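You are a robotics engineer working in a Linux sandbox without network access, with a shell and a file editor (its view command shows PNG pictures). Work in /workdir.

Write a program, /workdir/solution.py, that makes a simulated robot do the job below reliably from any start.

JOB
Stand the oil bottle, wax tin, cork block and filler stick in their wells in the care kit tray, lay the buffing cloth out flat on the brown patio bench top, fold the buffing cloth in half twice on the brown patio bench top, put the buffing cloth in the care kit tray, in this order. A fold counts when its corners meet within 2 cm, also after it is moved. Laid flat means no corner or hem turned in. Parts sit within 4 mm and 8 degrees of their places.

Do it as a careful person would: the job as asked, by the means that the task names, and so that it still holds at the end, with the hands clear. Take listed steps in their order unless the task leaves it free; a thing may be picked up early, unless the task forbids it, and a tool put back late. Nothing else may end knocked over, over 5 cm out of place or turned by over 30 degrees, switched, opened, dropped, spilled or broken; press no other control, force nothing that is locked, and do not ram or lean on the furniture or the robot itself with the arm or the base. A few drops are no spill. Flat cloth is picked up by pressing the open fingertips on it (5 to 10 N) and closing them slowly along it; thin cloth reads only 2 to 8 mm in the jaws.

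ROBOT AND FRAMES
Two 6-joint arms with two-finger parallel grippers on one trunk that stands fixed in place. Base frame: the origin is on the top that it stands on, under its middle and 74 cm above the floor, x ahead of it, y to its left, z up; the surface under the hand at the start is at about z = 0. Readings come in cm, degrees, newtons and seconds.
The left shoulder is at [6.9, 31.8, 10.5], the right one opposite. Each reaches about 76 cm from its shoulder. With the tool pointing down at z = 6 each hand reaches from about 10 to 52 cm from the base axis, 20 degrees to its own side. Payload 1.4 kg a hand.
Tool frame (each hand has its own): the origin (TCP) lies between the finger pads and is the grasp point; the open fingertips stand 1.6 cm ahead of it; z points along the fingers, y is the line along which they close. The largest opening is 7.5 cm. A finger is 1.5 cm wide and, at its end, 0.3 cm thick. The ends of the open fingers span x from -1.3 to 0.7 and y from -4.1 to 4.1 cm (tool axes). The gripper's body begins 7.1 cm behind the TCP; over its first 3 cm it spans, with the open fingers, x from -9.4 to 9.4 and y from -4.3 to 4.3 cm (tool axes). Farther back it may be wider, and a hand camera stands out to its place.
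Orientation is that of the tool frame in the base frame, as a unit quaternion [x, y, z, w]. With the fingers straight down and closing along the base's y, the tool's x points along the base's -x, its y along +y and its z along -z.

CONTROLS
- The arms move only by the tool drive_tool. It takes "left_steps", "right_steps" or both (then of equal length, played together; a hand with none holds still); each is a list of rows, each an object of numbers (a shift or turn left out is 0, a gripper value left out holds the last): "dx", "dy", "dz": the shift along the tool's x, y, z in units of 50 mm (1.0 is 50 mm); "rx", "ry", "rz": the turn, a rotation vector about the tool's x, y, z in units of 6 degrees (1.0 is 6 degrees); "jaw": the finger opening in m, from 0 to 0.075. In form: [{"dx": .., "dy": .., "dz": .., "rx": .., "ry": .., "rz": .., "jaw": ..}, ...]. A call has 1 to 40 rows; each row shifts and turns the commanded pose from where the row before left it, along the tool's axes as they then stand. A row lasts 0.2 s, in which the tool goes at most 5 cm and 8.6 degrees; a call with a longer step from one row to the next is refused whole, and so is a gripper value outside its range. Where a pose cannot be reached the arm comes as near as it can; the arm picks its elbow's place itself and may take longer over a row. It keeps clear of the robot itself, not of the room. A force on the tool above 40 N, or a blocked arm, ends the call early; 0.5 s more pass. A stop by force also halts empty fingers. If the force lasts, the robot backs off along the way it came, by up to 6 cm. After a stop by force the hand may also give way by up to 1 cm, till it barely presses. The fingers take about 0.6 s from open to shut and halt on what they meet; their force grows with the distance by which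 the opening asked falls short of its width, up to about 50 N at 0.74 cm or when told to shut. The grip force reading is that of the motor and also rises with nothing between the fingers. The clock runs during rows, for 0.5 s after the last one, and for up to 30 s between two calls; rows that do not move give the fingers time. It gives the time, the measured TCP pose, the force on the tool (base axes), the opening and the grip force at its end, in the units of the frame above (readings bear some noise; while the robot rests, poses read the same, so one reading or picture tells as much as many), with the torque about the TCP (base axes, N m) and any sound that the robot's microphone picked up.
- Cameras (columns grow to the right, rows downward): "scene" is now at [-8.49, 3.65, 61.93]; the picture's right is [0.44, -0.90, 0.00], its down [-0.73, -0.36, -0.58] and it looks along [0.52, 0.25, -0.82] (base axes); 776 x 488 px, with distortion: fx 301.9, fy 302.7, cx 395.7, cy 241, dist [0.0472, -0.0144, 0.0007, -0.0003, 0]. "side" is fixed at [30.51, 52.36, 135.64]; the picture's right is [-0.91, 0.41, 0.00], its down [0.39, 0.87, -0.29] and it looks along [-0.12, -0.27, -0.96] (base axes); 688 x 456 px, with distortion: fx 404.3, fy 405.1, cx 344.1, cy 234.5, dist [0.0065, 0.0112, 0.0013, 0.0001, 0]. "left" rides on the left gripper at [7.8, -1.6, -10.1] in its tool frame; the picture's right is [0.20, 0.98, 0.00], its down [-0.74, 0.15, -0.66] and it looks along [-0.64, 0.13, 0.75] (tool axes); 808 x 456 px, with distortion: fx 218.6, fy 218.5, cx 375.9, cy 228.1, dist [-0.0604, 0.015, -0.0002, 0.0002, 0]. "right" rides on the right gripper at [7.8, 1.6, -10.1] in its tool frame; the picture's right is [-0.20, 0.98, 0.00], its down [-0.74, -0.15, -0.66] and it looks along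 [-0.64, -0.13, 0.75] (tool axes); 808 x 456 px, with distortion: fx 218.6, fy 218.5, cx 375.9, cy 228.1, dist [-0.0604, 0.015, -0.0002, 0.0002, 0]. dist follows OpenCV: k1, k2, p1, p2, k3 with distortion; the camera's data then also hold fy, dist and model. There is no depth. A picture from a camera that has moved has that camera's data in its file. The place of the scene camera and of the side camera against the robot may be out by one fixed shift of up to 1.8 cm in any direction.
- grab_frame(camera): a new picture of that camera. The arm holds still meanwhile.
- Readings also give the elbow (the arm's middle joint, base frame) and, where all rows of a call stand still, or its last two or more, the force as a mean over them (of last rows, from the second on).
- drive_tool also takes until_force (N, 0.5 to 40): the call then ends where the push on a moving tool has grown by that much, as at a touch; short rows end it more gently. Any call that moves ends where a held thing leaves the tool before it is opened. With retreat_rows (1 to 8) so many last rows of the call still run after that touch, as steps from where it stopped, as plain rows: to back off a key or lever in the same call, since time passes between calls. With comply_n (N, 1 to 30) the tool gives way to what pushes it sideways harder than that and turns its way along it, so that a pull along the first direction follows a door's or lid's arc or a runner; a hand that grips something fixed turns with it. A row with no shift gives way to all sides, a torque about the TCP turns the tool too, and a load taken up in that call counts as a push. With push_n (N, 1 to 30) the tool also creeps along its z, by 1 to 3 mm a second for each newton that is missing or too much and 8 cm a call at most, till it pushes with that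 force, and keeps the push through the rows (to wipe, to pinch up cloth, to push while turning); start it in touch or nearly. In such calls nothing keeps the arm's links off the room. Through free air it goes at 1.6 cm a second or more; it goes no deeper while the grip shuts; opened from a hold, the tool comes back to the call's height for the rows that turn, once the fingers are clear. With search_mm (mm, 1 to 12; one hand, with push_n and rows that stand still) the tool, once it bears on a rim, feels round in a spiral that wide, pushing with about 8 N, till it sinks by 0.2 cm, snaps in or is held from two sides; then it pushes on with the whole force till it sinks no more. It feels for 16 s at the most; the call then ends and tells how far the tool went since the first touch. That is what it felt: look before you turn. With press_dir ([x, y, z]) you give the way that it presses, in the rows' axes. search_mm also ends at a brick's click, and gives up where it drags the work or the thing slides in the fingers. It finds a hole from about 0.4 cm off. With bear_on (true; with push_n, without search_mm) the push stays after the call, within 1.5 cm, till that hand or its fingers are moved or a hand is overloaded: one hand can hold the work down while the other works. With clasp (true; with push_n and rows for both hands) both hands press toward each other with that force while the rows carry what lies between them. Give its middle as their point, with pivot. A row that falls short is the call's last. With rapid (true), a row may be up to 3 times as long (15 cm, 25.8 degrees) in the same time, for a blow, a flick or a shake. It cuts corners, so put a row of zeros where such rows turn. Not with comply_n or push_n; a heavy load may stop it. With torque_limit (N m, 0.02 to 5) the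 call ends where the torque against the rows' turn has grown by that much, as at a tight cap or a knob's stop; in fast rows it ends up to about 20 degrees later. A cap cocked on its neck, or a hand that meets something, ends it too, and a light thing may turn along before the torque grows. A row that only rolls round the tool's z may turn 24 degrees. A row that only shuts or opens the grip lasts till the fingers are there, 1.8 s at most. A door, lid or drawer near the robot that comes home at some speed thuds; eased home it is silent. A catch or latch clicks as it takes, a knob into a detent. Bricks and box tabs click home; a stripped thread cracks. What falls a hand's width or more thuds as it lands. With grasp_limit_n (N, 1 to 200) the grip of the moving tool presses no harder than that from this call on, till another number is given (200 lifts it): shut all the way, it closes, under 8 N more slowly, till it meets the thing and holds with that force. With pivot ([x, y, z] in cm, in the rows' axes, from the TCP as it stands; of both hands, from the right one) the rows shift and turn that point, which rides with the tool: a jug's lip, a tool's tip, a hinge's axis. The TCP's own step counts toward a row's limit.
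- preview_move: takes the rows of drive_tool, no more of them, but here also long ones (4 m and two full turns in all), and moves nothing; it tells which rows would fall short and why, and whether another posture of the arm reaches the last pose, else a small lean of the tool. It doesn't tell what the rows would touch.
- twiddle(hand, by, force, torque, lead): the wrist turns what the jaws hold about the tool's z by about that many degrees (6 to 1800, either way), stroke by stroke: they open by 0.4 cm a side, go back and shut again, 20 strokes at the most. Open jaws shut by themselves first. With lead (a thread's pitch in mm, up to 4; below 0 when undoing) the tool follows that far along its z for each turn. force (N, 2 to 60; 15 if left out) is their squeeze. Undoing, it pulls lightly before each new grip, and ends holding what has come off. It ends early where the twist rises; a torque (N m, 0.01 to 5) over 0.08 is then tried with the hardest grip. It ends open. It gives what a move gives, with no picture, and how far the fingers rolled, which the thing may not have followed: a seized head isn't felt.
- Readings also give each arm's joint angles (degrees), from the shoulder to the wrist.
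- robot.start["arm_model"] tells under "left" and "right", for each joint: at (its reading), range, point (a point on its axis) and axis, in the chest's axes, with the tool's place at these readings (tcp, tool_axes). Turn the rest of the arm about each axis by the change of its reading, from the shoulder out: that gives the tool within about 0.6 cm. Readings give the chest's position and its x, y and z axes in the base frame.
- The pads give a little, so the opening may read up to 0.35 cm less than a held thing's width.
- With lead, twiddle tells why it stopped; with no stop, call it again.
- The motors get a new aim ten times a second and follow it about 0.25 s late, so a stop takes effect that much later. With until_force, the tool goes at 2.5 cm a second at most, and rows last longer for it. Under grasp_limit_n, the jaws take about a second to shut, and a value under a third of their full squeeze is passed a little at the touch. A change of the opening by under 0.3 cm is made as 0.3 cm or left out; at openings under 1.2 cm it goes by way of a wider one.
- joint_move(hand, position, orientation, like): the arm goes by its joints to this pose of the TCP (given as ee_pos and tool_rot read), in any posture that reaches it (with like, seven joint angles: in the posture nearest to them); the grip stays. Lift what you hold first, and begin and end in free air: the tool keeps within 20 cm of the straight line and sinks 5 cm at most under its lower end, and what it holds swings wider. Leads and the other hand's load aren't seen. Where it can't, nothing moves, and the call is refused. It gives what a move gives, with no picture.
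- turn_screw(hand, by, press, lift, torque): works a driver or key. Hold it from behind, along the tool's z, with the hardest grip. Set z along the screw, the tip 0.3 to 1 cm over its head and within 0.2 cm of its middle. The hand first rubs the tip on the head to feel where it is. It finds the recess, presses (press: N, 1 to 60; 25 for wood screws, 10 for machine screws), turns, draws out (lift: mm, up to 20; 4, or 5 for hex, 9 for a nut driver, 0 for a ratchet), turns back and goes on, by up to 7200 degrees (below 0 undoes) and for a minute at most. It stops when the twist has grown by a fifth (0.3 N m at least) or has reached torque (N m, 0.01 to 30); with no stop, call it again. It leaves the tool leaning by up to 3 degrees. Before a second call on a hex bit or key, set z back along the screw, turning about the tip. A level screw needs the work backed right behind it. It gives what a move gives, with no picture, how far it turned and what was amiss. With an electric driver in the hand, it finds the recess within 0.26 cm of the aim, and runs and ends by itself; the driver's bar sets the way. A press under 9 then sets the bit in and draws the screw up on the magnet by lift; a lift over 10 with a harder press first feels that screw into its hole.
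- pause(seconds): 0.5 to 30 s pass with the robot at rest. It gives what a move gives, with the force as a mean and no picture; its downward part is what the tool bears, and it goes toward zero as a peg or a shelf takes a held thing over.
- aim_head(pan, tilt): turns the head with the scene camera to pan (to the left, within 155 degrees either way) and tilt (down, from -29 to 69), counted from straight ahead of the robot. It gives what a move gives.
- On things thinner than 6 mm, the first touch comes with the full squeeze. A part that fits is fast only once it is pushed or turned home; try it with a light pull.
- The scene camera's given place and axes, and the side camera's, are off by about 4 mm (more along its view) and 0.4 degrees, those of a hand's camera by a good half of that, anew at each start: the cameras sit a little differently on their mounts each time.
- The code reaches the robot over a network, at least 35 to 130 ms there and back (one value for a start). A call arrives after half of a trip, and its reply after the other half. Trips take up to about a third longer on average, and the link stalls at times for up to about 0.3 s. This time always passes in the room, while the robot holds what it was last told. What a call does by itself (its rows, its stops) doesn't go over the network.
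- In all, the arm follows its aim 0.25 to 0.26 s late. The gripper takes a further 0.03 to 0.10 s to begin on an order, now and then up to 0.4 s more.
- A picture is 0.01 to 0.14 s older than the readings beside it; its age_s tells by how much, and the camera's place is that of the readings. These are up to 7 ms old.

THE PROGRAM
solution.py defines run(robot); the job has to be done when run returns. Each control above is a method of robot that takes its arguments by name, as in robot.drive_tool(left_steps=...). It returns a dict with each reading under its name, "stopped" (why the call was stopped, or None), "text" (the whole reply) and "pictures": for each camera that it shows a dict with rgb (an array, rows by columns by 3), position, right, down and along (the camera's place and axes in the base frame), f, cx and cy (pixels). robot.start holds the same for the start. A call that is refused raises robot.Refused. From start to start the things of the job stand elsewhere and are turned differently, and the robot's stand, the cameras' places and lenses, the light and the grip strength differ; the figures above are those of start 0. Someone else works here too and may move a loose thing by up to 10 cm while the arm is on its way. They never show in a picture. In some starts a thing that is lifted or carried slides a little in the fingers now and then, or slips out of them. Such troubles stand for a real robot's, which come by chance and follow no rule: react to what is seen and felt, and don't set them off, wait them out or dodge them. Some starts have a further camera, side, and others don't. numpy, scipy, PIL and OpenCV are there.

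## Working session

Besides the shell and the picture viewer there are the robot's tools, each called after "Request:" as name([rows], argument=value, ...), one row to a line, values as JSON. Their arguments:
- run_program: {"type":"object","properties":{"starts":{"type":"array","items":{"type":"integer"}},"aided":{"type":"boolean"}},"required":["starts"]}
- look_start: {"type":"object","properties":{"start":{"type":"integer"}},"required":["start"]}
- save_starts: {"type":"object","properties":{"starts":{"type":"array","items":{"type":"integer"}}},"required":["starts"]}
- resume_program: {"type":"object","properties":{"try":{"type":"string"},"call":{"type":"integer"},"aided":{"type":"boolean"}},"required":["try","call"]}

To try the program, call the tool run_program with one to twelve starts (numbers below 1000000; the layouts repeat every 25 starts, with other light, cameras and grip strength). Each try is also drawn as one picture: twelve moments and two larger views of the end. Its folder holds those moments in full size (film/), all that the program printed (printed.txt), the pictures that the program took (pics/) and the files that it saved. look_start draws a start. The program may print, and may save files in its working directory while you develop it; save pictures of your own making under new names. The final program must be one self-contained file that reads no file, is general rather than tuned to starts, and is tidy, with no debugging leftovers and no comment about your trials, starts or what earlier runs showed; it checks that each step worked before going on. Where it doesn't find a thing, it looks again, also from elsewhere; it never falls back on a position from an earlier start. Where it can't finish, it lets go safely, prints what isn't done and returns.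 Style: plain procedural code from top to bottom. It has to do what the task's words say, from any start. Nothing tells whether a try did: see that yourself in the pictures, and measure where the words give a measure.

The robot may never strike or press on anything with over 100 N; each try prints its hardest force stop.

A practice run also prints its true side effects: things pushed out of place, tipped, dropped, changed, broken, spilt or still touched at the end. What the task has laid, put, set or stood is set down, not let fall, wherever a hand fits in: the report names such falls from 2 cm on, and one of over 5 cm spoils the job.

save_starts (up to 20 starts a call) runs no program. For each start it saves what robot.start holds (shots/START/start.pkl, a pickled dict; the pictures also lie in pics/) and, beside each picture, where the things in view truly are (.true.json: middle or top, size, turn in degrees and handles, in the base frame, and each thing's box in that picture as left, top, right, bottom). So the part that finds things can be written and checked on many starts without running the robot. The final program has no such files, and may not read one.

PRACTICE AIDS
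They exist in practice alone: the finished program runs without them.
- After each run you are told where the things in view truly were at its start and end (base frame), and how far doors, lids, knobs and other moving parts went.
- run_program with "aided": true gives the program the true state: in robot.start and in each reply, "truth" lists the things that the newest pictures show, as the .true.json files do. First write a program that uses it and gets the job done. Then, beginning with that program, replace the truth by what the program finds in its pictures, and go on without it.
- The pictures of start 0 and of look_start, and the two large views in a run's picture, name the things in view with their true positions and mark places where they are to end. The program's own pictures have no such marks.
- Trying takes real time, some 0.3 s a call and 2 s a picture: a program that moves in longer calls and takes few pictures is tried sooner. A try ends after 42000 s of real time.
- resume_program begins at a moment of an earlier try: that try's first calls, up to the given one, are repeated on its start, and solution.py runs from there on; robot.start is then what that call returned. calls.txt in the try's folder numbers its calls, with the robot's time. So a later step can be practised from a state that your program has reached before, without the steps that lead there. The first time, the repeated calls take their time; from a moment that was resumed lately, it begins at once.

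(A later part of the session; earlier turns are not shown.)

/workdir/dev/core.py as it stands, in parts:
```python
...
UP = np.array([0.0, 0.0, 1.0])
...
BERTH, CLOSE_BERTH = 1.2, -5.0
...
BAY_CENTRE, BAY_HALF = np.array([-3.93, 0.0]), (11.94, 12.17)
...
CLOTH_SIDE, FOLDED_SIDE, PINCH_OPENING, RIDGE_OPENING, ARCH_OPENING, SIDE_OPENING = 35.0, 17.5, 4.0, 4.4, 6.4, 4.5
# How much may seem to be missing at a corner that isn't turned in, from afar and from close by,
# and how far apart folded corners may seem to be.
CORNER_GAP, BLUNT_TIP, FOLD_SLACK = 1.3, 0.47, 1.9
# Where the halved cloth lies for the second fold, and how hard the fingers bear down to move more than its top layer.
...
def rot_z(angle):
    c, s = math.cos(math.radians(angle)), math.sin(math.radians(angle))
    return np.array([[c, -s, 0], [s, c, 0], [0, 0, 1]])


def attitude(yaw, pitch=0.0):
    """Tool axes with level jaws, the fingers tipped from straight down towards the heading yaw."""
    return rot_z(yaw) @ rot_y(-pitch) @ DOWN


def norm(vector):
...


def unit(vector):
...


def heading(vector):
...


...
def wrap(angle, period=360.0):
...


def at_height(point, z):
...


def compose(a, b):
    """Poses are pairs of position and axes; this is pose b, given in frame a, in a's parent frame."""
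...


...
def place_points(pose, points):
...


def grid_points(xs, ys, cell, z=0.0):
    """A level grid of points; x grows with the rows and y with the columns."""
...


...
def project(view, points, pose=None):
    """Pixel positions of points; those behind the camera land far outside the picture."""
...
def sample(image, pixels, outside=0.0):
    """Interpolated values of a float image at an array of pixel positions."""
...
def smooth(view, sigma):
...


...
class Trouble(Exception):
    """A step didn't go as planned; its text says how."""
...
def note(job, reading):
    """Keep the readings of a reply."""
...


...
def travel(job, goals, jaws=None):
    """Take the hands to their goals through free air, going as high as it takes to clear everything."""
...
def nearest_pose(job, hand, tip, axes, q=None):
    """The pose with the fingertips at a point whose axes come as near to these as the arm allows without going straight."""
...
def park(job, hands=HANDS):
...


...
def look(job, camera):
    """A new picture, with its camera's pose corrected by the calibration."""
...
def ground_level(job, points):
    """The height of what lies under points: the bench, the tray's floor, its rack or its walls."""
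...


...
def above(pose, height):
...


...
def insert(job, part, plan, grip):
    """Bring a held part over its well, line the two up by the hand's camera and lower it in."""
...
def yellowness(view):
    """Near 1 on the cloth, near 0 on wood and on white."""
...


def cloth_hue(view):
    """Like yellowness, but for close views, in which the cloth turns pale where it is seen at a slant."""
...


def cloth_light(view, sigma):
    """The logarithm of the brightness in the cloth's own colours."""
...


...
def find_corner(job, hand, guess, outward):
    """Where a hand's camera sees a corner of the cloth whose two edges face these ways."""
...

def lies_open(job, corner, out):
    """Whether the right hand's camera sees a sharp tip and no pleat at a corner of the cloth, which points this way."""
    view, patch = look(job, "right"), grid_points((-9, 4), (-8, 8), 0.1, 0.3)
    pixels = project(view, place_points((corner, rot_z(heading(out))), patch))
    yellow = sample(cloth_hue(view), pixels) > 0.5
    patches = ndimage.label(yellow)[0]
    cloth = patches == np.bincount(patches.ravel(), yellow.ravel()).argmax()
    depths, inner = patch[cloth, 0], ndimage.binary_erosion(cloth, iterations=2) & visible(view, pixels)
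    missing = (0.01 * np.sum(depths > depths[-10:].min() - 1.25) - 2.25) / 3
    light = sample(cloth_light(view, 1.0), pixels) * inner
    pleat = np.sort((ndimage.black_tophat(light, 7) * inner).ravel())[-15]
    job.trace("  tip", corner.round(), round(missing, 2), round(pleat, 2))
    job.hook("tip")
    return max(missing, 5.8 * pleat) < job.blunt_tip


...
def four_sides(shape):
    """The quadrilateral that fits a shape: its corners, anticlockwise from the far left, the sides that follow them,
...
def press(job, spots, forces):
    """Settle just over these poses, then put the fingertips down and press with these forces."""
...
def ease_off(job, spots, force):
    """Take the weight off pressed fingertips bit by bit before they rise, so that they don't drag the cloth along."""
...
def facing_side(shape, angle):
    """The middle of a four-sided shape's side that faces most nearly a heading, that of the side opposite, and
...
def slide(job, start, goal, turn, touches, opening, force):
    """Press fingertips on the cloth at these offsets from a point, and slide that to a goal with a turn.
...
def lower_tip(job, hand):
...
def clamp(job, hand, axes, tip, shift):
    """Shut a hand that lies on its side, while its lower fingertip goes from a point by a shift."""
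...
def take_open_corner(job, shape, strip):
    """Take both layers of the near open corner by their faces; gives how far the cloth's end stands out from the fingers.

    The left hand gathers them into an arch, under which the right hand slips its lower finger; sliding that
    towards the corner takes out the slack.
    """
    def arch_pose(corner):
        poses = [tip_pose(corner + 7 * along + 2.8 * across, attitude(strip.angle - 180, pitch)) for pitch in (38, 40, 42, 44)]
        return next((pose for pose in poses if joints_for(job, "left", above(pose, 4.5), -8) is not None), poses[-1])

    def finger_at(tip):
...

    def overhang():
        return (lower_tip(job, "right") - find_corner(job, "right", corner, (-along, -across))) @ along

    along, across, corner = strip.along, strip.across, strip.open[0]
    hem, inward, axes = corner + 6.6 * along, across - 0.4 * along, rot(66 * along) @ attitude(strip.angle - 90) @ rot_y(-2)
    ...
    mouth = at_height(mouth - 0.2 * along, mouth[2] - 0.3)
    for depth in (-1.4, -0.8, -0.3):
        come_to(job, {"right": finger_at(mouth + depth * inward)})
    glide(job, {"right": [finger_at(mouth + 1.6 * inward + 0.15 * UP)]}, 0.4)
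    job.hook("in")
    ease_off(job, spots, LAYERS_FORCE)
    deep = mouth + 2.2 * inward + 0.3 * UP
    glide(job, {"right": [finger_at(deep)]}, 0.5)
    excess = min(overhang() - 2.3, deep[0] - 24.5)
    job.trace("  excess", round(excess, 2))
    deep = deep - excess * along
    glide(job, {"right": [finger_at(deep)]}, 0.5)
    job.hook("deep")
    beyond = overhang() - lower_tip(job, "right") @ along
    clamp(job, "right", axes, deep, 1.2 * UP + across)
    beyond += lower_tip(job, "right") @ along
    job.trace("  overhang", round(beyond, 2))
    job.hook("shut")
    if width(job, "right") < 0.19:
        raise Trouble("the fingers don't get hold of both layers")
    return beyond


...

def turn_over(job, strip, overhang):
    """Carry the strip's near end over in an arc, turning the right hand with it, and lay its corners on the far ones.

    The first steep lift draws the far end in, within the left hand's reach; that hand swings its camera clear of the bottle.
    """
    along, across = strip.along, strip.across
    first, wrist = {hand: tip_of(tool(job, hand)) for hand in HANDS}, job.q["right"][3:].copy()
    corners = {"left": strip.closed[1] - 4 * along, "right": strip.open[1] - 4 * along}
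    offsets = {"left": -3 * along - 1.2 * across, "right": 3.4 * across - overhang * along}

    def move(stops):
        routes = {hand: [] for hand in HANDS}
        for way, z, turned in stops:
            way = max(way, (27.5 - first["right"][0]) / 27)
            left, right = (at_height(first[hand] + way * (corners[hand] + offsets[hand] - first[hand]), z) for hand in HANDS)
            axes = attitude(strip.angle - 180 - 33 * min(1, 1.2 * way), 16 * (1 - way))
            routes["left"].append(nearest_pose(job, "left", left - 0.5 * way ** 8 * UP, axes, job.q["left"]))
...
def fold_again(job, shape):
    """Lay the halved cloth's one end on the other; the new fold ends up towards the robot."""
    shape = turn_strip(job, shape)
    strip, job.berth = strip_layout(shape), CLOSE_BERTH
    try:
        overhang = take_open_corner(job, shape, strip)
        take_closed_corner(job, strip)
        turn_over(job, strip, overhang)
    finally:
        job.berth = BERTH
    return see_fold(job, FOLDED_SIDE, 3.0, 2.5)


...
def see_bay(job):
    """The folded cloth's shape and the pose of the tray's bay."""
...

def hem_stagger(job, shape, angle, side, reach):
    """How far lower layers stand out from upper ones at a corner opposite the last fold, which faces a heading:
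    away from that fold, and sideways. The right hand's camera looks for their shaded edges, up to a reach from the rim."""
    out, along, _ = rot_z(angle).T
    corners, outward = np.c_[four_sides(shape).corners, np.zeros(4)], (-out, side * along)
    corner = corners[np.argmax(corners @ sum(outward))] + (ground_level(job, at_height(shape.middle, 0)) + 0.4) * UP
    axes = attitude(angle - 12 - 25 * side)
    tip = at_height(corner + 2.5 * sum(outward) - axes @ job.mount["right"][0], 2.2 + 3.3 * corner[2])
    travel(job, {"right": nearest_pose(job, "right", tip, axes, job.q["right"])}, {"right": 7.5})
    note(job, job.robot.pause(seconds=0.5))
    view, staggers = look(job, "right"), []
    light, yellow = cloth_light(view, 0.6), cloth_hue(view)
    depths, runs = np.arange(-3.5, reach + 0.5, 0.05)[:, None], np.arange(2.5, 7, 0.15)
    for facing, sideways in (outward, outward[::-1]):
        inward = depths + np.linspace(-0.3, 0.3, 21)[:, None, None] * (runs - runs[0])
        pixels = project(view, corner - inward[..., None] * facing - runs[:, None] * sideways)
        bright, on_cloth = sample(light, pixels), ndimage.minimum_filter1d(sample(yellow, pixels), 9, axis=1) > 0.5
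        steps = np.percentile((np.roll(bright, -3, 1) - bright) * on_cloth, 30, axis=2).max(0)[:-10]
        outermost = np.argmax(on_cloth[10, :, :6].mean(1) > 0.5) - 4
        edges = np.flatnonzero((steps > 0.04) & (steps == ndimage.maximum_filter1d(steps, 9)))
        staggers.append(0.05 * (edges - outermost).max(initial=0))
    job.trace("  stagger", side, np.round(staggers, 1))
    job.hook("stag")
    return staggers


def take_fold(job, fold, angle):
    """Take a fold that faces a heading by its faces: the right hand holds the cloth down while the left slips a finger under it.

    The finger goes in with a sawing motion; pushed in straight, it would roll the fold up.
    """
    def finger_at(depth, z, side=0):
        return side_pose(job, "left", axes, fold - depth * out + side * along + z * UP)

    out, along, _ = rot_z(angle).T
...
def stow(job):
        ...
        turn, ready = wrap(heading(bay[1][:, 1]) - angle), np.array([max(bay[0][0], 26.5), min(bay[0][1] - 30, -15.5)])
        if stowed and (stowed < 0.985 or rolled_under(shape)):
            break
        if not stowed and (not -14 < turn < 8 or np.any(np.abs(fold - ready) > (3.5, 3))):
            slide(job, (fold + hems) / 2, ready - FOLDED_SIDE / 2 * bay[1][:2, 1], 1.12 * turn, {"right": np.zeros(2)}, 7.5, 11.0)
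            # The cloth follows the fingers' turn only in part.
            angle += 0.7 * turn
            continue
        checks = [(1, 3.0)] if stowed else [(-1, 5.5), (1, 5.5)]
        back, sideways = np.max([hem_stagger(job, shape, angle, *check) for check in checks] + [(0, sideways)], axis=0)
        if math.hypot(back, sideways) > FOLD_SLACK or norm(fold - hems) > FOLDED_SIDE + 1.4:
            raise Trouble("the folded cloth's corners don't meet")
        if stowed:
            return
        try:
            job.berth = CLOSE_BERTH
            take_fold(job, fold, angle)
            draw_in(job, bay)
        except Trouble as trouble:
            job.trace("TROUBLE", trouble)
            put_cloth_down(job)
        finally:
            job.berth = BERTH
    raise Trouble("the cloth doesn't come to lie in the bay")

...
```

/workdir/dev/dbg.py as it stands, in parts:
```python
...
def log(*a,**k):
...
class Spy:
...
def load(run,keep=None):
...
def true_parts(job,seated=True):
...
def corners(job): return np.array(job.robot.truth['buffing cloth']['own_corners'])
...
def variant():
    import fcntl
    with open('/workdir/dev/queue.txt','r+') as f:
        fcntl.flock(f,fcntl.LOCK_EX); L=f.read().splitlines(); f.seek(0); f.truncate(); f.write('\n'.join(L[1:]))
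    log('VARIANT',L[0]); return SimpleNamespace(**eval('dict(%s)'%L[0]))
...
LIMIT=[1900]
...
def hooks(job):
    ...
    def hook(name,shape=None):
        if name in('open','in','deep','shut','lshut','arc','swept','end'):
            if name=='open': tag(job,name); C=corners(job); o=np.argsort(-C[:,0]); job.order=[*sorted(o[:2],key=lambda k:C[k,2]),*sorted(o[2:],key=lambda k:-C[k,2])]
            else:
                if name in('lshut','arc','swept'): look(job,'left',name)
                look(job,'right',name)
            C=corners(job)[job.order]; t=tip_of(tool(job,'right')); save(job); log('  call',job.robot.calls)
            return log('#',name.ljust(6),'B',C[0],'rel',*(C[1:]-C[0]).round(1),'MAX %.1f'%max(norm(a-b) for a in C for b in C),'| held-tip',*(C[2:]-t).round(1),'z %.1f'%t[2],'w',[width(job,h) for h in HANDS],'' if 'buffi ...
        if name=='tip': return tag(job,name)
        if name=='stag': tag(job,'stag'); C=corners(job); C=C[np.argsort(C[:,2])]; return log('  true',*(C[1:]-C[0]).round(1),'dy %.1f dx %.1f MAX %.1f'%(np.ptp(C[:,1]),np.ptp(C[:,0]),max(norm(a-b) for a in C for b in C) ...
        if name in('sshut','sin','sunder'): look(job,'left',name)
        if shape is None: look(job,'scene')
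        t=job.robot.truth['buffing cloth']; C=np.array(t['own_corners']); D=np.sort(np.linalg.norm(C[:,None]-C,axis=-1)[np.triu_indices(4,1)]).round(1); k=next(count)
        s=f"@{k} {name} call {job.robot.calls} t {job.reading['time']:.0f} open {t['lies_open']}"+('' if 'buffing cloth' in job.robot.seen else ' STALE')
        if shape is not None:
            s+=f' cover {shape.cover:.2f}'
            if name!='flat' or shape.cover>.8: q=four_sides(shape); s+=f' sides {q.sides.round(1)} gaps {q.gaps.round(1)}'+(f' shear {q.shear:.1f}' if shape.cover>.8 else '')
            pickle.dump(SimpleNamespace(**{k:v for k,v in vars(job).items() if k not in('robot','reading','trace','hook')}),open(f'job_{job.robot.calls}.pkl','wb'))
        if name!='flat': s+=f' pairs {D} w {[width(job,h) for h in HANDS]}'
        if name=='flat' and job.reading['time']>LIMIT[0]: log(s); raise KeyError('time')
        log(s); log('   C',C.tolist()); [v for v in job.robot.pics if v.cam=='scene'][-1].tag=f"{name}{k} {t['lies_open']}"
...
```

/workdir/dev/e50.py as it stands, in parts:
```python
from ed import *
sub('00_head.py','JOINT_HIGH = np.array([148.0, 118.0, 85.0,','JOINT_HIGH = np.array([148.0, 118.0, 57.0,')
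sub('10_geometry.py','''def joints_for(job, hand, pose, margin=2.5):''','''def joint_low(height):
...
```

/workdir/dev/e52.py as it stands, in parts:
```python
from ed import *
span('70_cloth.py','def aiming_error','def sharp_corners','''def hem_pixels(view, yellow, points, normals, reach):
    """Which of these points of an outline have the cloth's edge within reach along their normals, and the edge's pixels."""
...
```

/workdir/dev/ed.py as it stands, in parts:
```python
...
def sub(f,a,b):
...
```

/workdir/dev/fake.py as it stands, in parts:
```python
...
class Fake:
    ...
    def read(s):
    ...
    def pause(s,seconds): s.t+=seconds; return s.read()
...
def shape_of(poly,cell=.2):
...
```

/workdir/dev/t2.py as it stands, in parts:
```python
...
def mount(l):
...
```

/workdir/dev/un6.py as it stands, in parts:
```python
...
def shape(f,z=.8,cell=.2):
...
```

```bash
cd /workdir/dev; cat > e220.py <<'EOF'
from ed import *
sub('78_flip.py','''by their faces; gives how far the cloth's end stands out from the fingers.
''','''by their faces; gives how far the fingers are from the end and from the side.
''')
sub('78_flip.py','''    def overhang():
        return (lower_tip(job, "right") - find_corner(job, "right", corner, (-along, -across))) @ along

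''','')
sub('78_flip.py','''    excess = min(overhang() - 2.3, deep[0] - 24.5)
''','''    excess = min((lower_tip(job, "right") - find_corner(job, "right", corner, (-along, -across))) @ along - 2.3, deep[0] - 24.5)
''')
sub('78_flip.py','''    beyond = overhang() - lower_tip(job, "right") @ along
    clamp(job, "right", axes, deep, 1.2 * UP + across)
    beyond += lower_tip(job, "right") @ along
    job.trace("  overhang", round(beyond, 2))
''','''    corner = find_corner(job, "right", corner, (-along, -across))
    clamp(job, "right", axes, deep, 1.2 * UP + across)
    from_end, from_side = (lower_tip(job, "right") - corner) @ np.c_[along, across]
    job.trace("  overhang", round(from_end, 2), round(from_side, 2))
''')
sub('78_flip.py','''    return beyond
''','''    # The cloth shifts while the fingers shut, so what was seen before that counts only in part.
    return 1.9 + from_end / 2, np.clip(from_side, 1.9, 3.1)
''')
sub('78_flip.py','def turn_over(job, strip, overhang):','def turn_over(job, strip, from_end, from_side):')
sub('78_flip.py','"right": 3.4 * across - overhang * along}','"right": from_side * across - from_end * along}')
sub('78_flip.py','        overhang = take_open_corner(job, shape, strip)','        grip = take_open_corner(job, shape, strip)')
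sub('78_flip.py','turn_over(job, strip, overhang)','turn_over(job, strip, *grip)')
EOF
python3 e220.py; python3 - <<'EOF'
import re
p='/workdir/dev/src/80_stow.py'; s=open(p).read()
a=s.index('def hem_stagger'); b=s.index('def take_fold')
s=s[:a]+'''def view_corner(job, corner, angle, side):
    """The right hand's picture of a corner, on one side opposite the last fold, which faces a heading."""
    out, along, _ = rot_z(angle).T
    axes = attitude(angle - 12 - 25 * side)
    tip = at_height(corner + 2.5 * (side * along - out) - axes @ job.mount["right"][0], 2.2 + 3.3 * corner[2])
    travel(job, {"right": nearest_pose(job, "right", tip, axes, job.q["right"])}, {"right": 7.5})
    note(job, job.robot.pause(seconds=0.5))
    return look(job, "right")


def hem_stagger(view, corner, outward, reach):
    """How far lower layers stand out from upper ones at a corner's two sides, by their shaded edges up to a reach from the rim."""
    light, yellow, staggers = cloth_light(view, 0.6), cloth_hue(view), []
    depths, runs = np.arange(-3.5, reach + 0.5, 0.05)[:, None], np.arange(2.5, 7, 0.15)
    for facing, sideways in (outward, outward[::-1]):
        inward = depths + np.linspace(-0.3, 0.3, 21)[:, None, None] * (runs - runs[0])
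        pixels = project(view, corner - inward[..., None] * facing - runs[:, None] * sideways)
        bright, on_cloth = sample(light, pixels), ndimage.minimum_filter1d(sample(yellow, pixels), 9, axis=1) > 0.5
        steps = np.percentile((np.roll(bright, -3, 1) - bright) * on_cloth, 30, axis=2).max(0)[:-10]
        outermost = np.argmax(on_cloth[10, :, :6].mean(1) > 0.5) - 4
        edges = np.flatnonzero((steps > 0.04) & (steps == ndimage.maximum_filter1d(steps, 9)))
        staggers.append(0.05 * (edges - outermost).max(initial=0))
    return staggers


def stands_up(view, corner, out):
    """Whether a corner that points this way stands up from the layers below; seen at a slant, it then looks pale."""
    patch = grid_points((-7, 3.5), (-7, 7), 0.1)
    pixels = project(view, place_points((corner, rot_z(heading(out))), patch))
    cloth = ndimage.binary_fill_holes(largest_patch(sample(yellowness(view), pixels) > 0.78))
    inner, (_, g, b) = ndimage.binary_erosion(cloth, iterations=4), cv2.split(smooth(view, 1.0))
    paleness, near_tip = sample((b + 5) / (g + 5), pixels)[inner], patch[inner, 0] > patch[cloth, 0].max() - 3
    return inner.any() and np.sum(paleness[near_tip] > np.median(paleness) + 0.135) >= 30


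def check_corners(job, shape, angle, sides, reach, sideways=0.0):
    """See to it that the layers lie on each other at the corners opposite the last fold, which faces a heading.

    Side 1 has the cloth's own four corners. Gives how far the layers are shifted sideways, which is no less than known.
    """
    (out, along, _), quad, back = rot_z(angle).T, four_sides(shape), 0.0
    for side in sides:
        outward = -out, side * along
        index = np.argmax(quad.corners @ sum(outward)[:2])
        corner = at_height(quad.corners[index], ground_level(job, at_height(shape.middle, 0)) + 0.4)
        view = view_corner(job, corner, angle, side)
        back, sideways = np.maximum(hem_stagger(view, corner, outward, reach), (back, sideways))
        fanned = side == 1 and (quad.gaps[index] > FANNED_GAP or stands_up(view, corner, sum(outward)))
        job.trace("  stagger", side, round(back, 1), round(sideways, 1), "gap", round(quad.gaps[index], 1), fanned)
        job.hook("stag")
        if fanned or math.hypot(back, sideways) > FOLD_SLACK:
            raise Trouble("the folded cloth's corners don't meet")
    return sideways


'''+s[b:]
a=s.index('        checks = [(1, 3.0)]'); b=s.index('        try:\n            job.berth = CLOSE_BERTH')
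s=s[:a]+'''        if norm(fold - hems) > FOLDED_SIDE + 1.4:
            raise Trouble("the folded cloth's halves differ")
        if stowed:
            check_corners(job, shape, angle, [1], 3.0, sideways)
            return
        sideways = check_corners(job, shape, angle, [-1, 1], 5.5, sideways)
'''+s[b:]
s=s.replace('reach, sideways=0.0):','reach, sideways):')
open(p,'w').write(s)
import os; os.chdir('/workdir/dev')
from ed import *
sub('70_cloth.py','''    yellow = sample(cloth_hue(view), pixels) > 0.5
    patches = ndimage.label(yellow)[0]
    cloth = patches == np.bincount(patches.ravel(), yellow.ravel()).argmax()
''','''    cloth = largest_patch(sample(cloth_hue(view), pixels) > 0.5)
''')
sub('70_cloth.py','def lies_open(','''def largest_patch(mask):
    patches = ndimage.label(mask)[0]
    return patches == np.bincount(patches.ravel(), mask.ravel()).argmax()


def lies_open(''')
sub('00_head.py','''# and how far apart folded corners may seem to be.
CORNER_GAP, BLUNT_TIP, FOLD_SLACK = 1.3, 0.47, 1.9''','''# and at corners that lie on each other; and how far apart those may seem to be.
CORNER_GAP, BLUNT_TIP, FANNED_GAP, FOLD_SLACK = 1.3, 0.47, 1.15, 1.9''')
EOF
python3 build.py lint; python3 t144.py 2>&1 | tail -3; cat > ds4.py <<'EOF'
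import dbg,core,pickle
from core import *
for d in pickle.load(open('ds_b.pkl','rb')):
    if stands_up(d.view,d.corner,d.out): print(d.name,d.bay,d.max)
EOF
python3 ds4.py
```

```text
lines 2602 longest 141 over 140 0
    o=take_open_corner(job,S,st); see('open'); take_closed_corner(job,st); see('closed'); turn_over(job,st,o); see('over')
                                                                                          ~~~~~~~~~^^^^^^^^^^
TypeError: turn_over() missing 1 required positional argument: 'from_side'
228 False 2.707397274136175
199 True 2.2649503305812244
199 False 2.002498439450078
```

```bash
cd /workdir/dev; sed -i 's/turn_over(job,st,o)/turn_over(job,st,*o)/' t144.py; python3 t144.py 2>&1 | grep -E "over|Error"; cat > x_rot.py <<'EOF'
import sys; sys.path.insert(0,'/workdir/dev')
from dbg import *
LIMIT[0]=900
def report(job,name,angle,want=None):
    shape,bay=see_bay(job); fold,hems,new=facing_side(shape,angle+.7*(want or 0)); C=corners(job)[job.order]
    log('ROT',name,'want',want and round(want),'got',round(wrap(new-angle)),'mid',((fold+hems)/2).round(1),'MAX %.1f'%max(norm(a-b) for a in C for b in C),'rel',*((C[1:]-C[0])@rot_z(new-180)).round(1),'t',job.reading['time'])
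    return shape,bay,(fold+hems)/2,new
def trial(job):
    shape,bay,mid,angle=report(job,'flip',180.)
    place=np.array([max(bay[0][0],26.5),min(bay[0][1]-30,-15.5)])-FOLDED_SIDE/2*bay[1][:2,1]
    slide(job,mid,place+2.5*unit(place-mid),0,{'right':np.zeros(2)},7.5,11.); log('place',place); shape,bay,mid,angle=report(job,'shift',angle)
    for force,goal in((11,90),(17,180),(7,90),(11,180),(17,90)):
        turn=np.clip(wrap(goal-angle),-90,90); slide(job,mid,mid,turn,{'right':np.zeros(2)},7.5,force); shape,bay,mid,angle=report(job,f'F{force}',angle,turn)
    out,along,_=rot_z(angle).T; Q=four_sides(shape).corners; d=unit(along-out); corner=at_height(Q[np.argmax(Q@d[:2])],0)
    with contextlib.suppress(Trouble): check_corners(job,shape,angle,[1],5.5,0)
    spot={'right':nearest_pose(job,'right',corner-3.2*d+.4*UP,attitude(heading(-d)-0*90))}
    travel(job,{'right':above(spot['right'],4)},{'right':2.}); press(job,spot,{'right':6.}); ease_off(job,spot,6.); shape,bay,mid,angle=report(job,'pat',angle)
    with contextlib.suppress(Trouble): check_corners(job,shape,angle,[1],5.5,0)
@guarded
def run(robot,box):
    B=core.begin
    def begin(r): job=B(r); box.append(job); hooks(job); return job
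    def stow(job):
        try: trial(job)
        except Trouble as t: log('TROUBLE',t)
        raise KeyError('done')
    core.begin=begin; core.print=log; core.stow=stow
    S=core.stand_in_well
    def stand(job,part): S(job,part); log('DONE',part.name,job.reading['time'],robot.calls)
    core.stand_in_well=stand
    core.run(robot); log('END',box[0].reading['time'],robot.calls)
EOF
cat > t220.py <<'EOF'
from fake import *
import dbg,x_rot; dbg.log=lambda *a,**k:None; x_rot.log=print
for tray in ((32.5,12),(27.5,12),(32.5,22)):
    job=pickle.load(open('../runs/195_start130/job_70.pkl','rb')); job.trace=lambda *a,**k:None; job.hook=lambda *a:None; F=Fake(job); job.tray=(np.array([*tray,0.]),job.tray[1]); true_parts(job); job.edge=tray[0]+30; job.berth=1.2
    def see(tag): R=np.vstack(F.rows); F.rows=[]; print(tray,tag,'gap,clL,clR',R[:,6:9].min(0).round(1),'at',R[R[:,7].argmin(),:3].round(),R[R[:,8].argmin(),3:6].round(),'tilt',R[:,9:].max(0).round())
    bay=compose(job.tray,(at_height(BAY_CENTRE,0),np.eye(3))); place=np.array([max(bay[0][0],26.5),min(bay[0][1]-30,-15.5)])-FOLDED_SIDE/2*bay[1][:2,1]; mids=iter([np.array([46.,-19])]+[place]*9)
    def sb(job): park(job); F.rows and see('x'); m=next(mids); return shape_of([m+8.75*np.array(s) for s in((1,1),(-1,1),(-1,-1),(1,-1))]),bay
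    x_rot.see_bay=sb; x_rot.corners=lambda job:np.zeros((4,3)); job.order=[0,1,2,3]; job.reading['time']=0
    core.look=lambda job,h:None; core.hem_stagger=lambda *a:[0,0]; core.stands_up=lambda *a:False
    x_rot.trial(job)
EOF
python3 t220.py 2>&1 | cut -c1-150 | grep -v ^ROT | tail -30
```

```text
(32.5, 12) over gap,clL,clR [9.  2.2 0.3] at [ 47. -11.   7.] [ 51. -25.   2.] tilt [43. 70.]
(27.5, 12) over gap,clL,clR [9.  3.  0.3] at [ 26. -10.  -1.] [ 51. -25.   2.] tilt [44. 70.]
(32.5, 22) over gap,clL,clR [9.  3.  0.3] at [ 26. -10.  -1.] [ 51. -25.   2.] tilt [38. 70.]
place [ 28.55 -26.74]
(32.5, 12) x gap,clL,clR [46.1 13.8  1.8] at [24. 55. 22.] [ 45. -20.  -3.] tilt [30. 30.]
(32.5, 12) x gap,clL,clR [46.  13.8  3.3] at [24. 55. 22.] [ 28. -27.  -1.] tilt [30. 30.]
(32.5, 12) x gap,clL,clR [45.9 13.8  2.5] at [24. 55. 22.] [ 28. -28.  -2.] tilt [30. 30.]
(32.5, 12) x gap,clL,clR [46.  13.8  3.8] at [24. 55. 22.] [ 28. -27.  -1.] tilt [30. 30.]
(32.5, 12) x gap,clL,clR [46.  13.8  3.3] at [24. 55. 22.] [ 28. -27.  -1.] tilt [30. 30.]
(32.5, 12) x gap,clL,clR [45.9 13.8  2.5] at [24. 55. 22.] [ 27. -28.  -2.] tilt [30. 30.]
(32.5, 12) x gap,clL,clR [47.1 13.8  2.8] at [24. 55. 22.] [ 22. -33.  -0.] tilt [30. 30.]
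place [ 26.48 -26.74]
(27.5, 12) x gap,clL,clR [46.7 13.8  1.6] at [24. 55. 22.] [ 45. -20.  -3.] tilt [30. 30.]
(27.5, 12) x gap,clL,clR [45.6 13.8  3.2] at [24. 55. 22.] [ 26. -27.  -1.] tilt [30. 30.]
(27.5, 12) x gap,clL,clR [45.5 13.8  2.7] at [24. 55. 22.] [ 26. -28.  -2.] tilt [30. 30.]
(27.5, 12) x gap,clL,clR [45.5 13.8  3.3] at [24. 55. 22.] [ 26. -27.  -1.] tilt [30. 30.]
(27.5, 12) x gap,clL,clR [45.5 13.8  3.2] at [24. 55. 22.] [ 26. -27.  -1.] tilt [30. 30.]
(27.5, 12) x gap,clL,clR [45.7 13.8  2.7] at [24. 55. 22.] [ 26. -28.  -2.] tilt [30. 30.]
(27.5, 12) x gap,clL,clR [46.8 13.8  2.2] at [24. 55. 22.] [ 21. -33.   4.] tilt [30. 30.]
place [ 28.55 -24.25]
(32.5, 22) x gap,clL,clR [45.4 13.8  1.8] at [24. 55. 22.] [ 45. -19.  -3.] tilt [30. 30.]
(32.5, 22) x gap,clL,clR [44.  13.8  3.3] at [24. 55. 22.] [ 28. -25.  -1.] tilt [30. 30.]
(32.5, 22) x gap,clL,clR [43.9 13.8  2.5] at [24. 55. 22.] [ 28. -25.  -2.] tilt [30. 30.]
(32.5, 22) x gap,clL,clR [43.9 13.8  3.8] at [24. 55. 22.] [ 28. -25.  -1.] tilt [30. 30.]
(32.5, 22) x gap,clL,clR [43.9 13.8  3.3] at [24. 55. 22.] [ 28. -25.  -1.] tilt [30. 30.]
(32.5, 22) x gap,clL,clR [44.1 13.8  2.4] at [24. 55. 22.] [ 28. -25.  -2.] tilt [30. 30.]
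(32.5, 22) x gap,clL,clR [47.1 13.8  1.2] at [24. 55. 22.] [ 22. -31.  -0.] tilt [30. 30.]
```

```bash
cd /workdir/dev; cp x_rot.py ../solution.py
```

```text
(no output)
```

Request:
run_program(starts=[222,232,228,243,221,238,242,240,205,220,224,215], aided=true)

```text
start 222: the program ran to its end; ended at 920 s after 474 calls; force stops 0; side effects: none; picture: runs/221_start222/film.png
truly, at the start (base frame, cm): worktop oil bottle middle [53.5, 17.8, 5.2], turned -59.0 degrees; wax tin middle [46.8, -4.3, 1.9], turned 91.0 degrees; cork block middle [54.1, 30.3, 1.9], turned -54.0 degrees; filler stick middle [48.9, -14.4, 3.4], turned -143.0 degrees; buffing cloth middle [12.6, 64.3, 1.9], its own corners [[24.9, 67.2, 0.3], [12.5, 69.4, 0.1], [0.4, 66.0, 0.1], [8.5, 54.2, 0.2]], 21% lying open; brown patio bench top top [27.0, -15.0, 0.0], turned -90.0 degrees; care kit tray top [28.6, 17.0, 0.6], turned -90.0 degrees; care kit tray middle [32.5, 17.0, 1.8], turned 90.0 degrees
truly, at the end (base frame, cm): worktop oil bottle middle [44.6, 8.3, 5.8], turned -83.0 degrees; wax tin middle [44.6, 14.8, 2.5], turned 67.0 degrees; cork block middle [44.7, 22.0, 2.5], turned -90.0 degrees; filler stick middle [44.6, 26.8, 4.0], turned -58.0 degrees; buffing cloth middle [46.6, -21.9, 0.4], its own corners [[54.4, -29.5, 0.2], [54.0, -29.6, 0.1], [53.2, -33.1, 0.2], [53.0, -33.2, 0.1]], 28% lying open; brown patio bench top top [27.0, -15.0, 0.0], turned -90.0 degrees; care kit tray top [28.5, 17.0, 0.6], turned -90.0 degrees; care kit carton middle [4.5, -61.0, 5.5], turned 96.0 degrees

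start 232: the program ran to its end; ended at 841 s after 443 calls; force stops 0; side effects: none; picture: runs/221_start232/film.png
truly, at the start (base frame, cm): worktop oil bottle middle [53.2, 27.9, 5.2], turned 9.0 degrees; wax tin middle [52.4, -5.6, 1.9], turned 126.0 degrees; cork block middle [53.3, 14.3, 1.9], turned -157.0 degrees; filler stick middle [44.9, 38.1, 3.4], turned -67.0 degrees; buffing cloth middle [13.4, 66.2, 1.8], its own corners [[26.0, 69.8, 0.3], [13.4, 71.7, 0.1], [-0.5, 70.2, 0.1], [9.1, 59.8, 0.4]], 25% lying open; brown patio bench top top [27.0, -15.0, 0.0], turned -90.0 degrees; care kit tray top [28.6, 17.0, 0.6], turned -90.0 degrees
truly, at the end (base frame, cm): worktop oil bottle middle [44.7, 8.2, 5.8], turned -26.0 degrees; wax tin middle [44.6, 14.8, 2.5], turned -98.0 degrees; cork block middle [44.6, 22.1, 2.5], turned -90.0 degrees; filler stick middle [44.6, 26.9, 4.0], turned -79.0 degrees; buffing cloth middle [23.7, -19.2, 0.4], its own corners [[18.8, -30.4, 0.6], [17.0, -28.9, 0.8], [19.4, -30.0, 0.1], [19.4, -29.8, 0.3]], 27% lying open; brown patio bench top top [27.0, -15.0, 0.0], turned -90.0 degrees; care kit tray top [28.6, 17.0, 0.6], turned -90.0 degrees; care kit carton middle [4.5, -61.0, 5.5], turned 96.0 degrees

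start 228: the program ran to its end; ended at 1136 s after 565 calls; force stops 0; side effects: none; picture: runs/221_start228/film.png
truly, at the start (base frame, cm): worktop oil bottle middle [55.5, 34.7, 5.2], turned 19.0 degrees; wax tin middle [54.6, 17.0, 1.9], turned 84.0 degrees; cork block middle [43.9, -9.1, 1.9], turned 10.0 degrees; filler stick middle [51.9, 7.6, 3.4], turned 30.0 degrees; buffing cloth middle [12.0, 70.8, 2.0], its own corners [[25.5, 74.9, 0.3], [13.2, 75.7, 0.1], [1.7, 78.3, 0.1], [7.1, 63.5, 0.3]], 24% lying open; brown patio bench top top [27.0, -10.0, 0.0], turned -90.0 degrees; care kit tray top [28.6, 22.0, 0.6], turned -90.0 degrees; care kit tray middle [32.5, 22.0, 1.8], turned 90.0 degrees; care kit carton middle [4.5, -56.0, 5.5], turned 96.0 degrees
truly, at the end (base frame, cm): worktop oil bottle middle [44.6, 13.1, 5.8], turned -28.0 degrees; wax tin middle [44.6, 19.6, 2.5], turned 144.0 degrees; cork block middle [44.7, 27.0, 2.5], turned 90.0 degrees; filler stick middle [44.6, 31.9, 4.0], turned 31.0 degrees; buffing cloth middle [25.8, -19.8, 0.4], its own corners [[18.9, -29.0, 0.1], [19.2, -29.5, 0.8], [18.9, -29.6, 0.5], [18.9, -28.9, 0.3]], 26% lying open; brown patio bench top top [27.0, -10.0, 0.0], turned -90.0 degrees; care kit tray top [28.6, 22.0, 0.6], turned -90.0 degrees; care kit carton middle [4.5, -56.0, 5.5], turned 96.0 degrees; care kit tray middle [32.5, 22.0, 1.8], turned 90.0 degrees

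start 243: the program ran to its end; ended at 931 s after 487 calls; force stops 0; side effects: none; picture: runs/221_start243/film.png
truly, at the start (base frame, cm): worktop oil bottle middle [46.6, 41.5, 5.2], turned -126.0 degrees; wax tin middle [55.8, -4.1, 1.9], turned 173.0 degrees; cork block middle [55.3, 19.3, 1.9], turned 88.0 degrees; filler stick middle [54.3, 26.3, 3.4], turned -56.0 degrees; buffing cloth middle [11.4, 66.7, 2.1], its own corners [[24.1, 68.9, 0.2], [11.5, 72.3, 0.1], [2.1, 74.6, 0.1], [5.4, 58.4, 0.1]], 21% lying open; brown patio bench top top [27.0, -10.0, 0.0], turned -90.0 degrees; care kit tray top [28.6, 22.0, 0.6], turned -90.0 degrees; care kit tray middle [32.5, 22.0, 1.8], turned 90.0 degrees; care kit carton middle [4.5, -56.0, 5.5], turned 96.0 degrees
truly, at the end (base frame, cm): worktop oil bottle middle [44.7, 13.3, 5.8], turned -175.0 degrees; wax tin middle [44.9, 19.7, 2.5], turned -53.0 degrees; cork block middle [44.8, 27.0, 2.5], turned 90.0 degrees; filler stick middle [44.7, 31.9, 4.0], turned -44.0 degrees; buffing cloth middle [37.8, -16.8, 0.1], its own corners [[55.2, 1.3, 0.1], [20.0, 0.6, 0.2], [20.4, -34.7, 0.3], [55.4, -34.0, 0.1]], 99% lying open; brown patio bench top top [27.0, -10.0, 0.0], turned -90.0 degrees; care kit tray top [28.6, 22.0, 0.6], turned -90.0 degrees; care kit carton middle [4.5, -56.0, 5.5], turned 96.0 degrees; care kit tray middle [32.5, 22.0, 1.8], turned 90.0 degrees; unit leg carton middle [-10.5, -90.0, 8.0], turned 82.0 degrees

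start 221: the program ran to its end; ended at 908 s after 454 calls; force stops 0; side effects: none; picture: runs/221_start221/film.png
truly, at the start (base frame, cm): worktop oil bottle middle [52.4, 38.5, 5.2], turned -26.0 degrees; wax tin middle [58.3, 8.0, 1.9], turned -71.0 degrees; cork block middle [56.2, 18.0, 1.9], turned 177.0 degrees; filler stick middle [44.3, 40.6, 3.4], turned -152.0 degrees; buffing cloth middle [3.2, 60.0, 2.0], its own corners [[16.9, 63.7, 0.3], [3.6, 64.4, 0.1], [-10.0, 63.0, -1.0], [-1.7, 50.4, 0.1]], 24% lying open; brown patio bench top top [27.0, -15.0, 0.0], turned -90.0 degrees; care kit tray top [28.6, 17.0, 0.6], turned -90.0 degrees; care kit tray middle [32.5, 17.0, 1.8], turned 90.0 degrees
truly, at the end (base frame, cm): worktop oil bottle middle [44.8, 8.1, 5.8], turned -74.0 degrees; wax tin middle [44.7, 14.7, 2.5], turned -57.0 degrees; cork block middle [44.7, 22.0, 2.5], turned -91.0 degrees; filler stick middle [44.6, 26.9, 4.0], turned -165.0 degrees; buffing cloth middle [36.2, -21.9, 0.5], its own corners [[48.2, -4.4, 0.1], [26.5, -3.8, 0.1], [24.0, -38.4, 0.1], [47.2, -39.2, 0.1]], 65% lying open; brown patio bench top top [27.0, -15.0, 0.0], turned -90.0 degrees; care kit tray top [28.5, 17.0, 0.6], turned -90.0 degrees; care kit carton middle [4.5, -61.0, 5.5], turned 96.0 degrees

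start 238: the program ran to its end; ended at 1007 s after 512 calls; force stops 0; side effects: none; picture: runs/221_start238/film.png
truly, at the start (base frame, cm): worktop oil bottle middle [55.0, 20.6, 5.2], turned 121.0 degrees; wax tin middle [57.1, 2.3, 1.9], turned 141.0 degrees; cork block middle [47.6, -9.1, 1.9], turned 57.0 degrees; filler stick middle [42.6, 36.3, 3.4], turned 29.0 degrees; buffing cloth middle [14.4, 60.8, 2.2], its own corners [[27.1, 65.3, 0.2], [14.0, 65.6, 0.1], [1.5, 63.8, 0.2], [10.2, 53.0, 0.1]], 20% lying open; brown patio bench top top [27.0, -15.0, 0.0], turned -90.0 degrees; care kit tray top [28.6, 17.0, 0.6], turned -90.0 degrees; care kit tray middle [32.5, 17.0, 1.8], turned 90.0 degrees
truly, at the end (base frame, cm): worktop oil bottle middle [44.6, 8.1, 5.8], turned 98.0 degrees; wax tin middle [44.7, 14.6, 2.5], turned -145.0 degrees; cork block middle [44.8, 22.1, 2.5], turned 90.0 degrees; filler stick middle [44.7, 26.7, 4.0], turned 17.0 degrees; buffing cloth middle [24.6, -18.7, 0.5], its own corners [[26.4, -28.3, 0.7], [25.2, -30.1, 0.1], [25.1, -30.3, 0.5], [25.1, -30.7, 0.7]], 26% lying open; brown patio bench top top [27.0, -15.0, 0.0], turned -90.0 degrees; care kit tray top [28.5, 17.0, 0.6], turned -90.0 degrees; care kit carton middle [4.5, -61.0, 5.5], turned 96.0 degrees; care kit tray middle [32.5, 17.0, 1.8], turned 90.0 degrees

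start 242: the program ran to its end; ended at 1154 s after 566 calls; force stops 0; side effects: none; picture: runs/221_start242/film.png
truly, at the start (base frame, cm): worktop oil bottle middle [53.0, 7.0, 5.2], turned 17.0 degrees; wax tin middle [49.4, -9.6, 1.9], turned -6.0 degrees; cork block middle [55.1, 34.9, 1.9], turned -23.0 degrees; filler stick middle [55.4, 12.6, 3.4], turned -171.0 degrees; buffing cloth middle [13.7, 58.0, 1.8], its own corners [[26.6, 61.2, 0.2], [13.4, 62.3, 0.1], [-0.1, 62.5, 0.1], [9.2, 49.5, 0.1]], 25% lying open; brown patio bench top top [27.0, -15.0, 0.0], turned -90.0 degrees; care kit tray top [28.6, 17.0, 0.6], turned -90.0 degrees; care kit tray middle [32.5, 17.0, 1.8], turned 90.0 degrees
truly, at the end (base frame, cm): worktop oil bottle middle [44.6, 8.1, 5.8], turned -8.0 degrees; wax tin middle [44.6, 14.8, 2.5], turned -5.0 degrees; cork block middle [44.6, 22.1, 2.5], turned -90.0 degrees; filler stick middle [44.7, 26.8, 4.0], turned -160.0 degrees; buffing cloth middle [26.8, -17.5, 0.4], its own corners [[19.6, -26.2, 0.2], [19.3, -26.6, 1.3], [19.3, -26.8, 0.7], [19.7, -26.2, 0.4]], 26% lying open; brown patio bench top top [27.0, -15.0, 0.0], turned -90.0 degrees; care kit tray top [28.5, 17.0, 0.6], turned -90.0 degrees; care kit tray middle [32.5, 17.0, 1.8], turned 90.0 degrees; care kit carton middle [4.5, -61.0, 5.5], turned 96.0 degrees

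start 240: the program ran to its end; ended at 1033 s after 518 calls; force stops 0; side effects: none; picture: runs/221_start240/film.png
truly, at the start (base frame, cm): worktop oil bottle middle [53.3, 17.5, 5.2], turned 167.0 degrees; wax tin middle [60.2, 29.5, 1.9], turned -121.0 degrees; cork block middle [54.7, -10.0, 1.9], turned 130.0 degrees; filler stick middle [46.7, -6.7, 3.4], turned -79.0 degrees; buffing cloth middle [8.0, 64.9, 1.9], its own corners [[20.4, 67.6, 0.6], [8.2, 70.4, 0.1], [-4.0, 70.7, 0.1], [2.9, 55.6, 0.1]], 23% lying open; brown patio bench top top [27.0, -15.0, 0.0], turned -90.0 degrees; care kit tray top [28.6, 17.0, 0.6], turned -90.0 degrees; care kit tray middle [32.5, 17.0, 1.8], turned 90.0 degrees
truly, at the end (base frame, cm): worktop oil bottle middle [44.6, 8.3, 5.8], turned 143.0 degrees; wax tin middle [44.6, 15.0, 2.5], turned -168.0 degrees; cork block middle [44.7, 22.1, 2.5], turned -90.0 degrees; filler stick middle [44.6, 26.9, 4.0], turned -66.0 degrees; buffing cloth middle [21.1, -21.2, 0.4], its own corners [[16.6, -32.4, 0.1], [16.3, -31.4, 0.7], [16.1, -31.8, 0.4], [16.5, -32.1, 0.3]], 26% lying open; brown patio bench top top [27.0, -15.0, 0.0], turned -90.0 degrees; care kit tray top [28.5, 17.0, 0.6], turned -90.0 degrees; care kit carton middle [4.5, -61.0, 5.5], turned 96.0 degrees

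start 205: the program ran to its end; ended at 915 s after 455 calls; force stops 0; side effects: none; picture: runs/221_start205/film.png
truly, at the start (base frame, cm): worktop oil bottle middle [50.2, 34.7, 5.2], turned 119.0 degrees; wax tin middle [39.8, -10.5, 1.9], turned -20.0 degrees; cork block middle [54.2, 0.0, 1.9], turned 137.0 degrees; filler stick middle [59.3, 22.9, 3.4], turned 0.0 degrees; buffing cloth middle [9.4, 66.1, 2.1], its own corners [[22.5, 68.5, 0.4], [10.2, 70.7, 0.1], [-3.1, 69.0, 0.1], [5.3, 56.1, 0.1]], 20% lying open; brown patio bench top top [27.0, -15.0, 0.0], turned -90.0 degrees; care kit tray top [28.6, 17.0, 0.6], turned -90.0 degrees; care kit tray middle [32.5, 17.0, 1.8], turned 90.0 degrees
truly, at the end (base frame, cm): worktop oil bottle middle [44.6, 8.2, 5.8], turned 48.0 degrees; wax tin middle [44.6, 14.8, 2.5], turned -19.0 degrees; cork block middle [44.7, 21.9, 2.5], turned -90.0 degrees; filler stick middle [44.8, 26.8, 4.0], turned -12.0 degrees; buffing cloth middle [36.7, -17.9, 0.2], its own corners [[18.6, -34.8, 0.1], [52.2, -35.6, 1.4], [54.7, -1.1, 0.2], [20.0, 0.3, 0.1]], 97% lying open; brown patio bench top top [27.0, -15.0, 0.0], turned -90.0 degrees; care kit tray top [28.5, 17.0, 0.6], turned -90.0 degrees; care kit carton middle [4.5, -61.0, 5.5], turned 96.0 degrees

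start 220: the program ran to its end; ended at 806 s after 417 calls; force stops 0; side effects: none; picture: runs/221_start220/film.png
truly, at the start (base frame, cm): worktop oil bottle middle [54.9, 27.0, 5.2], turned 121.0 degrees; wax tin middle [54.9, 17.5, 1.9], turned 81.0 degrees; cork block middle [48.0, -3.4, 1.9], turned -108.0 degrees; filler stick middle [48.5, 38.5, 3.4], turned -23.0 degrees; buffing cloth middle [6.5, 66.5, 2.2], its own corners [[18.7, 67.6, 0.4], [6.1, 70.8, 0.1], [-6.8, 70.0, 0.1], [5.2, 55.6, 0.1]], 20% lying open; brown patio bench top top [27.0, -10.0, 0.0], turned -90.0 degrees; care kit tray top [28.6, 22.0, 0.6], turned -90.0 degrees; care kit tray middle [32.5, 22.0, 1.8], turned 90.0 degrees; care kit carton middle [4.5, -56.0, 5.5], turned 96.0 degrees
truly, at the end (base frame, cm): worktop oil bottle middle [44.6, 13.2, 5.8], turned 61.0 degrees; wax tin middle [44.5, 19.9, 2.5], turned 72.0 degrees; cork block middle [44.6, 27.1, 2.5], turned -90.0 degrees; filler stick middle [44.6, 31.8, 4.0], turned -82.0 degrees; buffing cloth middle [25.7, -25.1, 0.4], its own corners [[17.9, -34.1, 0.2], [18.2, -33.9, 0.1], [18.0, -33.9, 0.8], [17.7, -33.7, 0.3]], 26% lying open; brown patio bench top top [27.0, -10.0, 0.0], turned -90.0 degrees; care kit tray top [28.5, 22.0, 0.6], turned -90.0 degrees; care kit carton middle [4.5, -56.0, 5.5], turned 96.0 degrees; care kit tray middle [32.5, 22.0, 1.8], turned 90.0 degrees

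start 224: the program ran to its end; ended at 972 s after 471 calls; force stops 0; side effects: none; picture: runs/221_start224/film.png
truly, at the start (base frame, cm): worktop oil bottle middle [54.7, 29.2, 5.2], turned -97.0 degrees; wax tin middle [45.8, -1.0, 1.9], turned -179.0 degrees; cork block middle [54.8, 21.9, 1.9], turned -2.0 degrees; filler stick middle [47.0, 41.5, 3.4], turned 55.0 degrees; buffing cloth middle [11.0, 64.0, 1.9], its own corners [[24.6, 66.7, 0.4], [12.7, 69.8, 0.1], [1.0, 72.3, 0.1], [6.3, 52.1, 0.1]], 24% lying open; brown patio bench top top [27.0, -15.0, 0.0], turned -90.0 degrees; care kit tray top [28.6, 17.0, 0.6], turned -90.0 degrees
truly, at the end (base frame, cm): worktop oil bottle middle [44.6, 8.3, 5.8], turned -157.0 degrees; wax tin middle [44.5, 14.8, 2.5], turned 168.0 degrees; cork block middle [44.6, 22.0, 2.5], turned 89.0 degrees; filler stick middle [44.7, 26.9, 4.0], turned 32.0 degrees; buffing cloth middle [37.8, -16.3, 0.2], its own corners [[20.6, -34.3, 0.1], [55.1, -33.6, 0.3], [55.1, 2.0, 0.1], [20.5, 0.1, 1.2]], 98% lying open; brown patio bench top top [27.0, -15.0, 0.0], turned -90.0 degrees; care kit tray top [28.5, 17.0, 0.6], turned -90.0 degrees; care kit carton middle [4.5, -61.0, 5.5], turned 96.0 degrees

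start 215: the program ran to its end; ended at 935 s after 460 calls; force stops 0; side effects: none; picture: runs/221_start215/film.png
truly, at the start (base frame, cm): worktop oil bottle middle [53.3, 17.5, 5.2], turned 167.0 degrees; wax tin middle [60.2, 29.5, 1.9], turned -121.0 degrees; cork block middle [54.7, -10.0, 1.9], turned 130.0 degrees; filler stick middle [46.7, -6.7, 3.4], turned -79.0 degrees; buffing cloth middle [8.0, 64.9, 1.9], its own corners [[20.4, 67.6, 0.6], [8.2, 70.4, 0.1], [-4.0, 70.7, 0.1], [2.9, 55.6, 0.1]], 23% lying open; brown patio bench top top [27.0, -15.0, 0.0], turned -90.0 degrees; care kit tray top [28.6, 17.0, 0.6], turned -90.0 degrees; care kit tray middle [32.5, 17.0, 1.8], turned 90.0 degrees
truly, at the end (base frame, cm): worktop oil bottle middle [44.6, 8.3, 5.8], turned 144.0 degrees; wax tin middle [44.6, 15.0, 2.5], turned -168.0 degrees; cork block middle [44.6, 22.0, 2.5], turned -91.0 degrees; filler stick middle [44.8, 26.9, 4.0], turned -69.0 degrees; buffing cloth middle [36.4, -21.4, 0.4], its own corners [[24.1, -4.1, 0.9], [22.6, -38.0, 0.1], [45.9, -39.6, 0.1], [48.3, -4.2, 0.1]], 67% lying open; brown patio bench top top [27.0, -15.0, 0.0], turned -90.0 degrees; care kit tray top [28.5, 17.0, 0.6], turned -90.0 degrees; care kit carton middle [4.5, -61.0, 5.5], turned 96.0 degrees
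```

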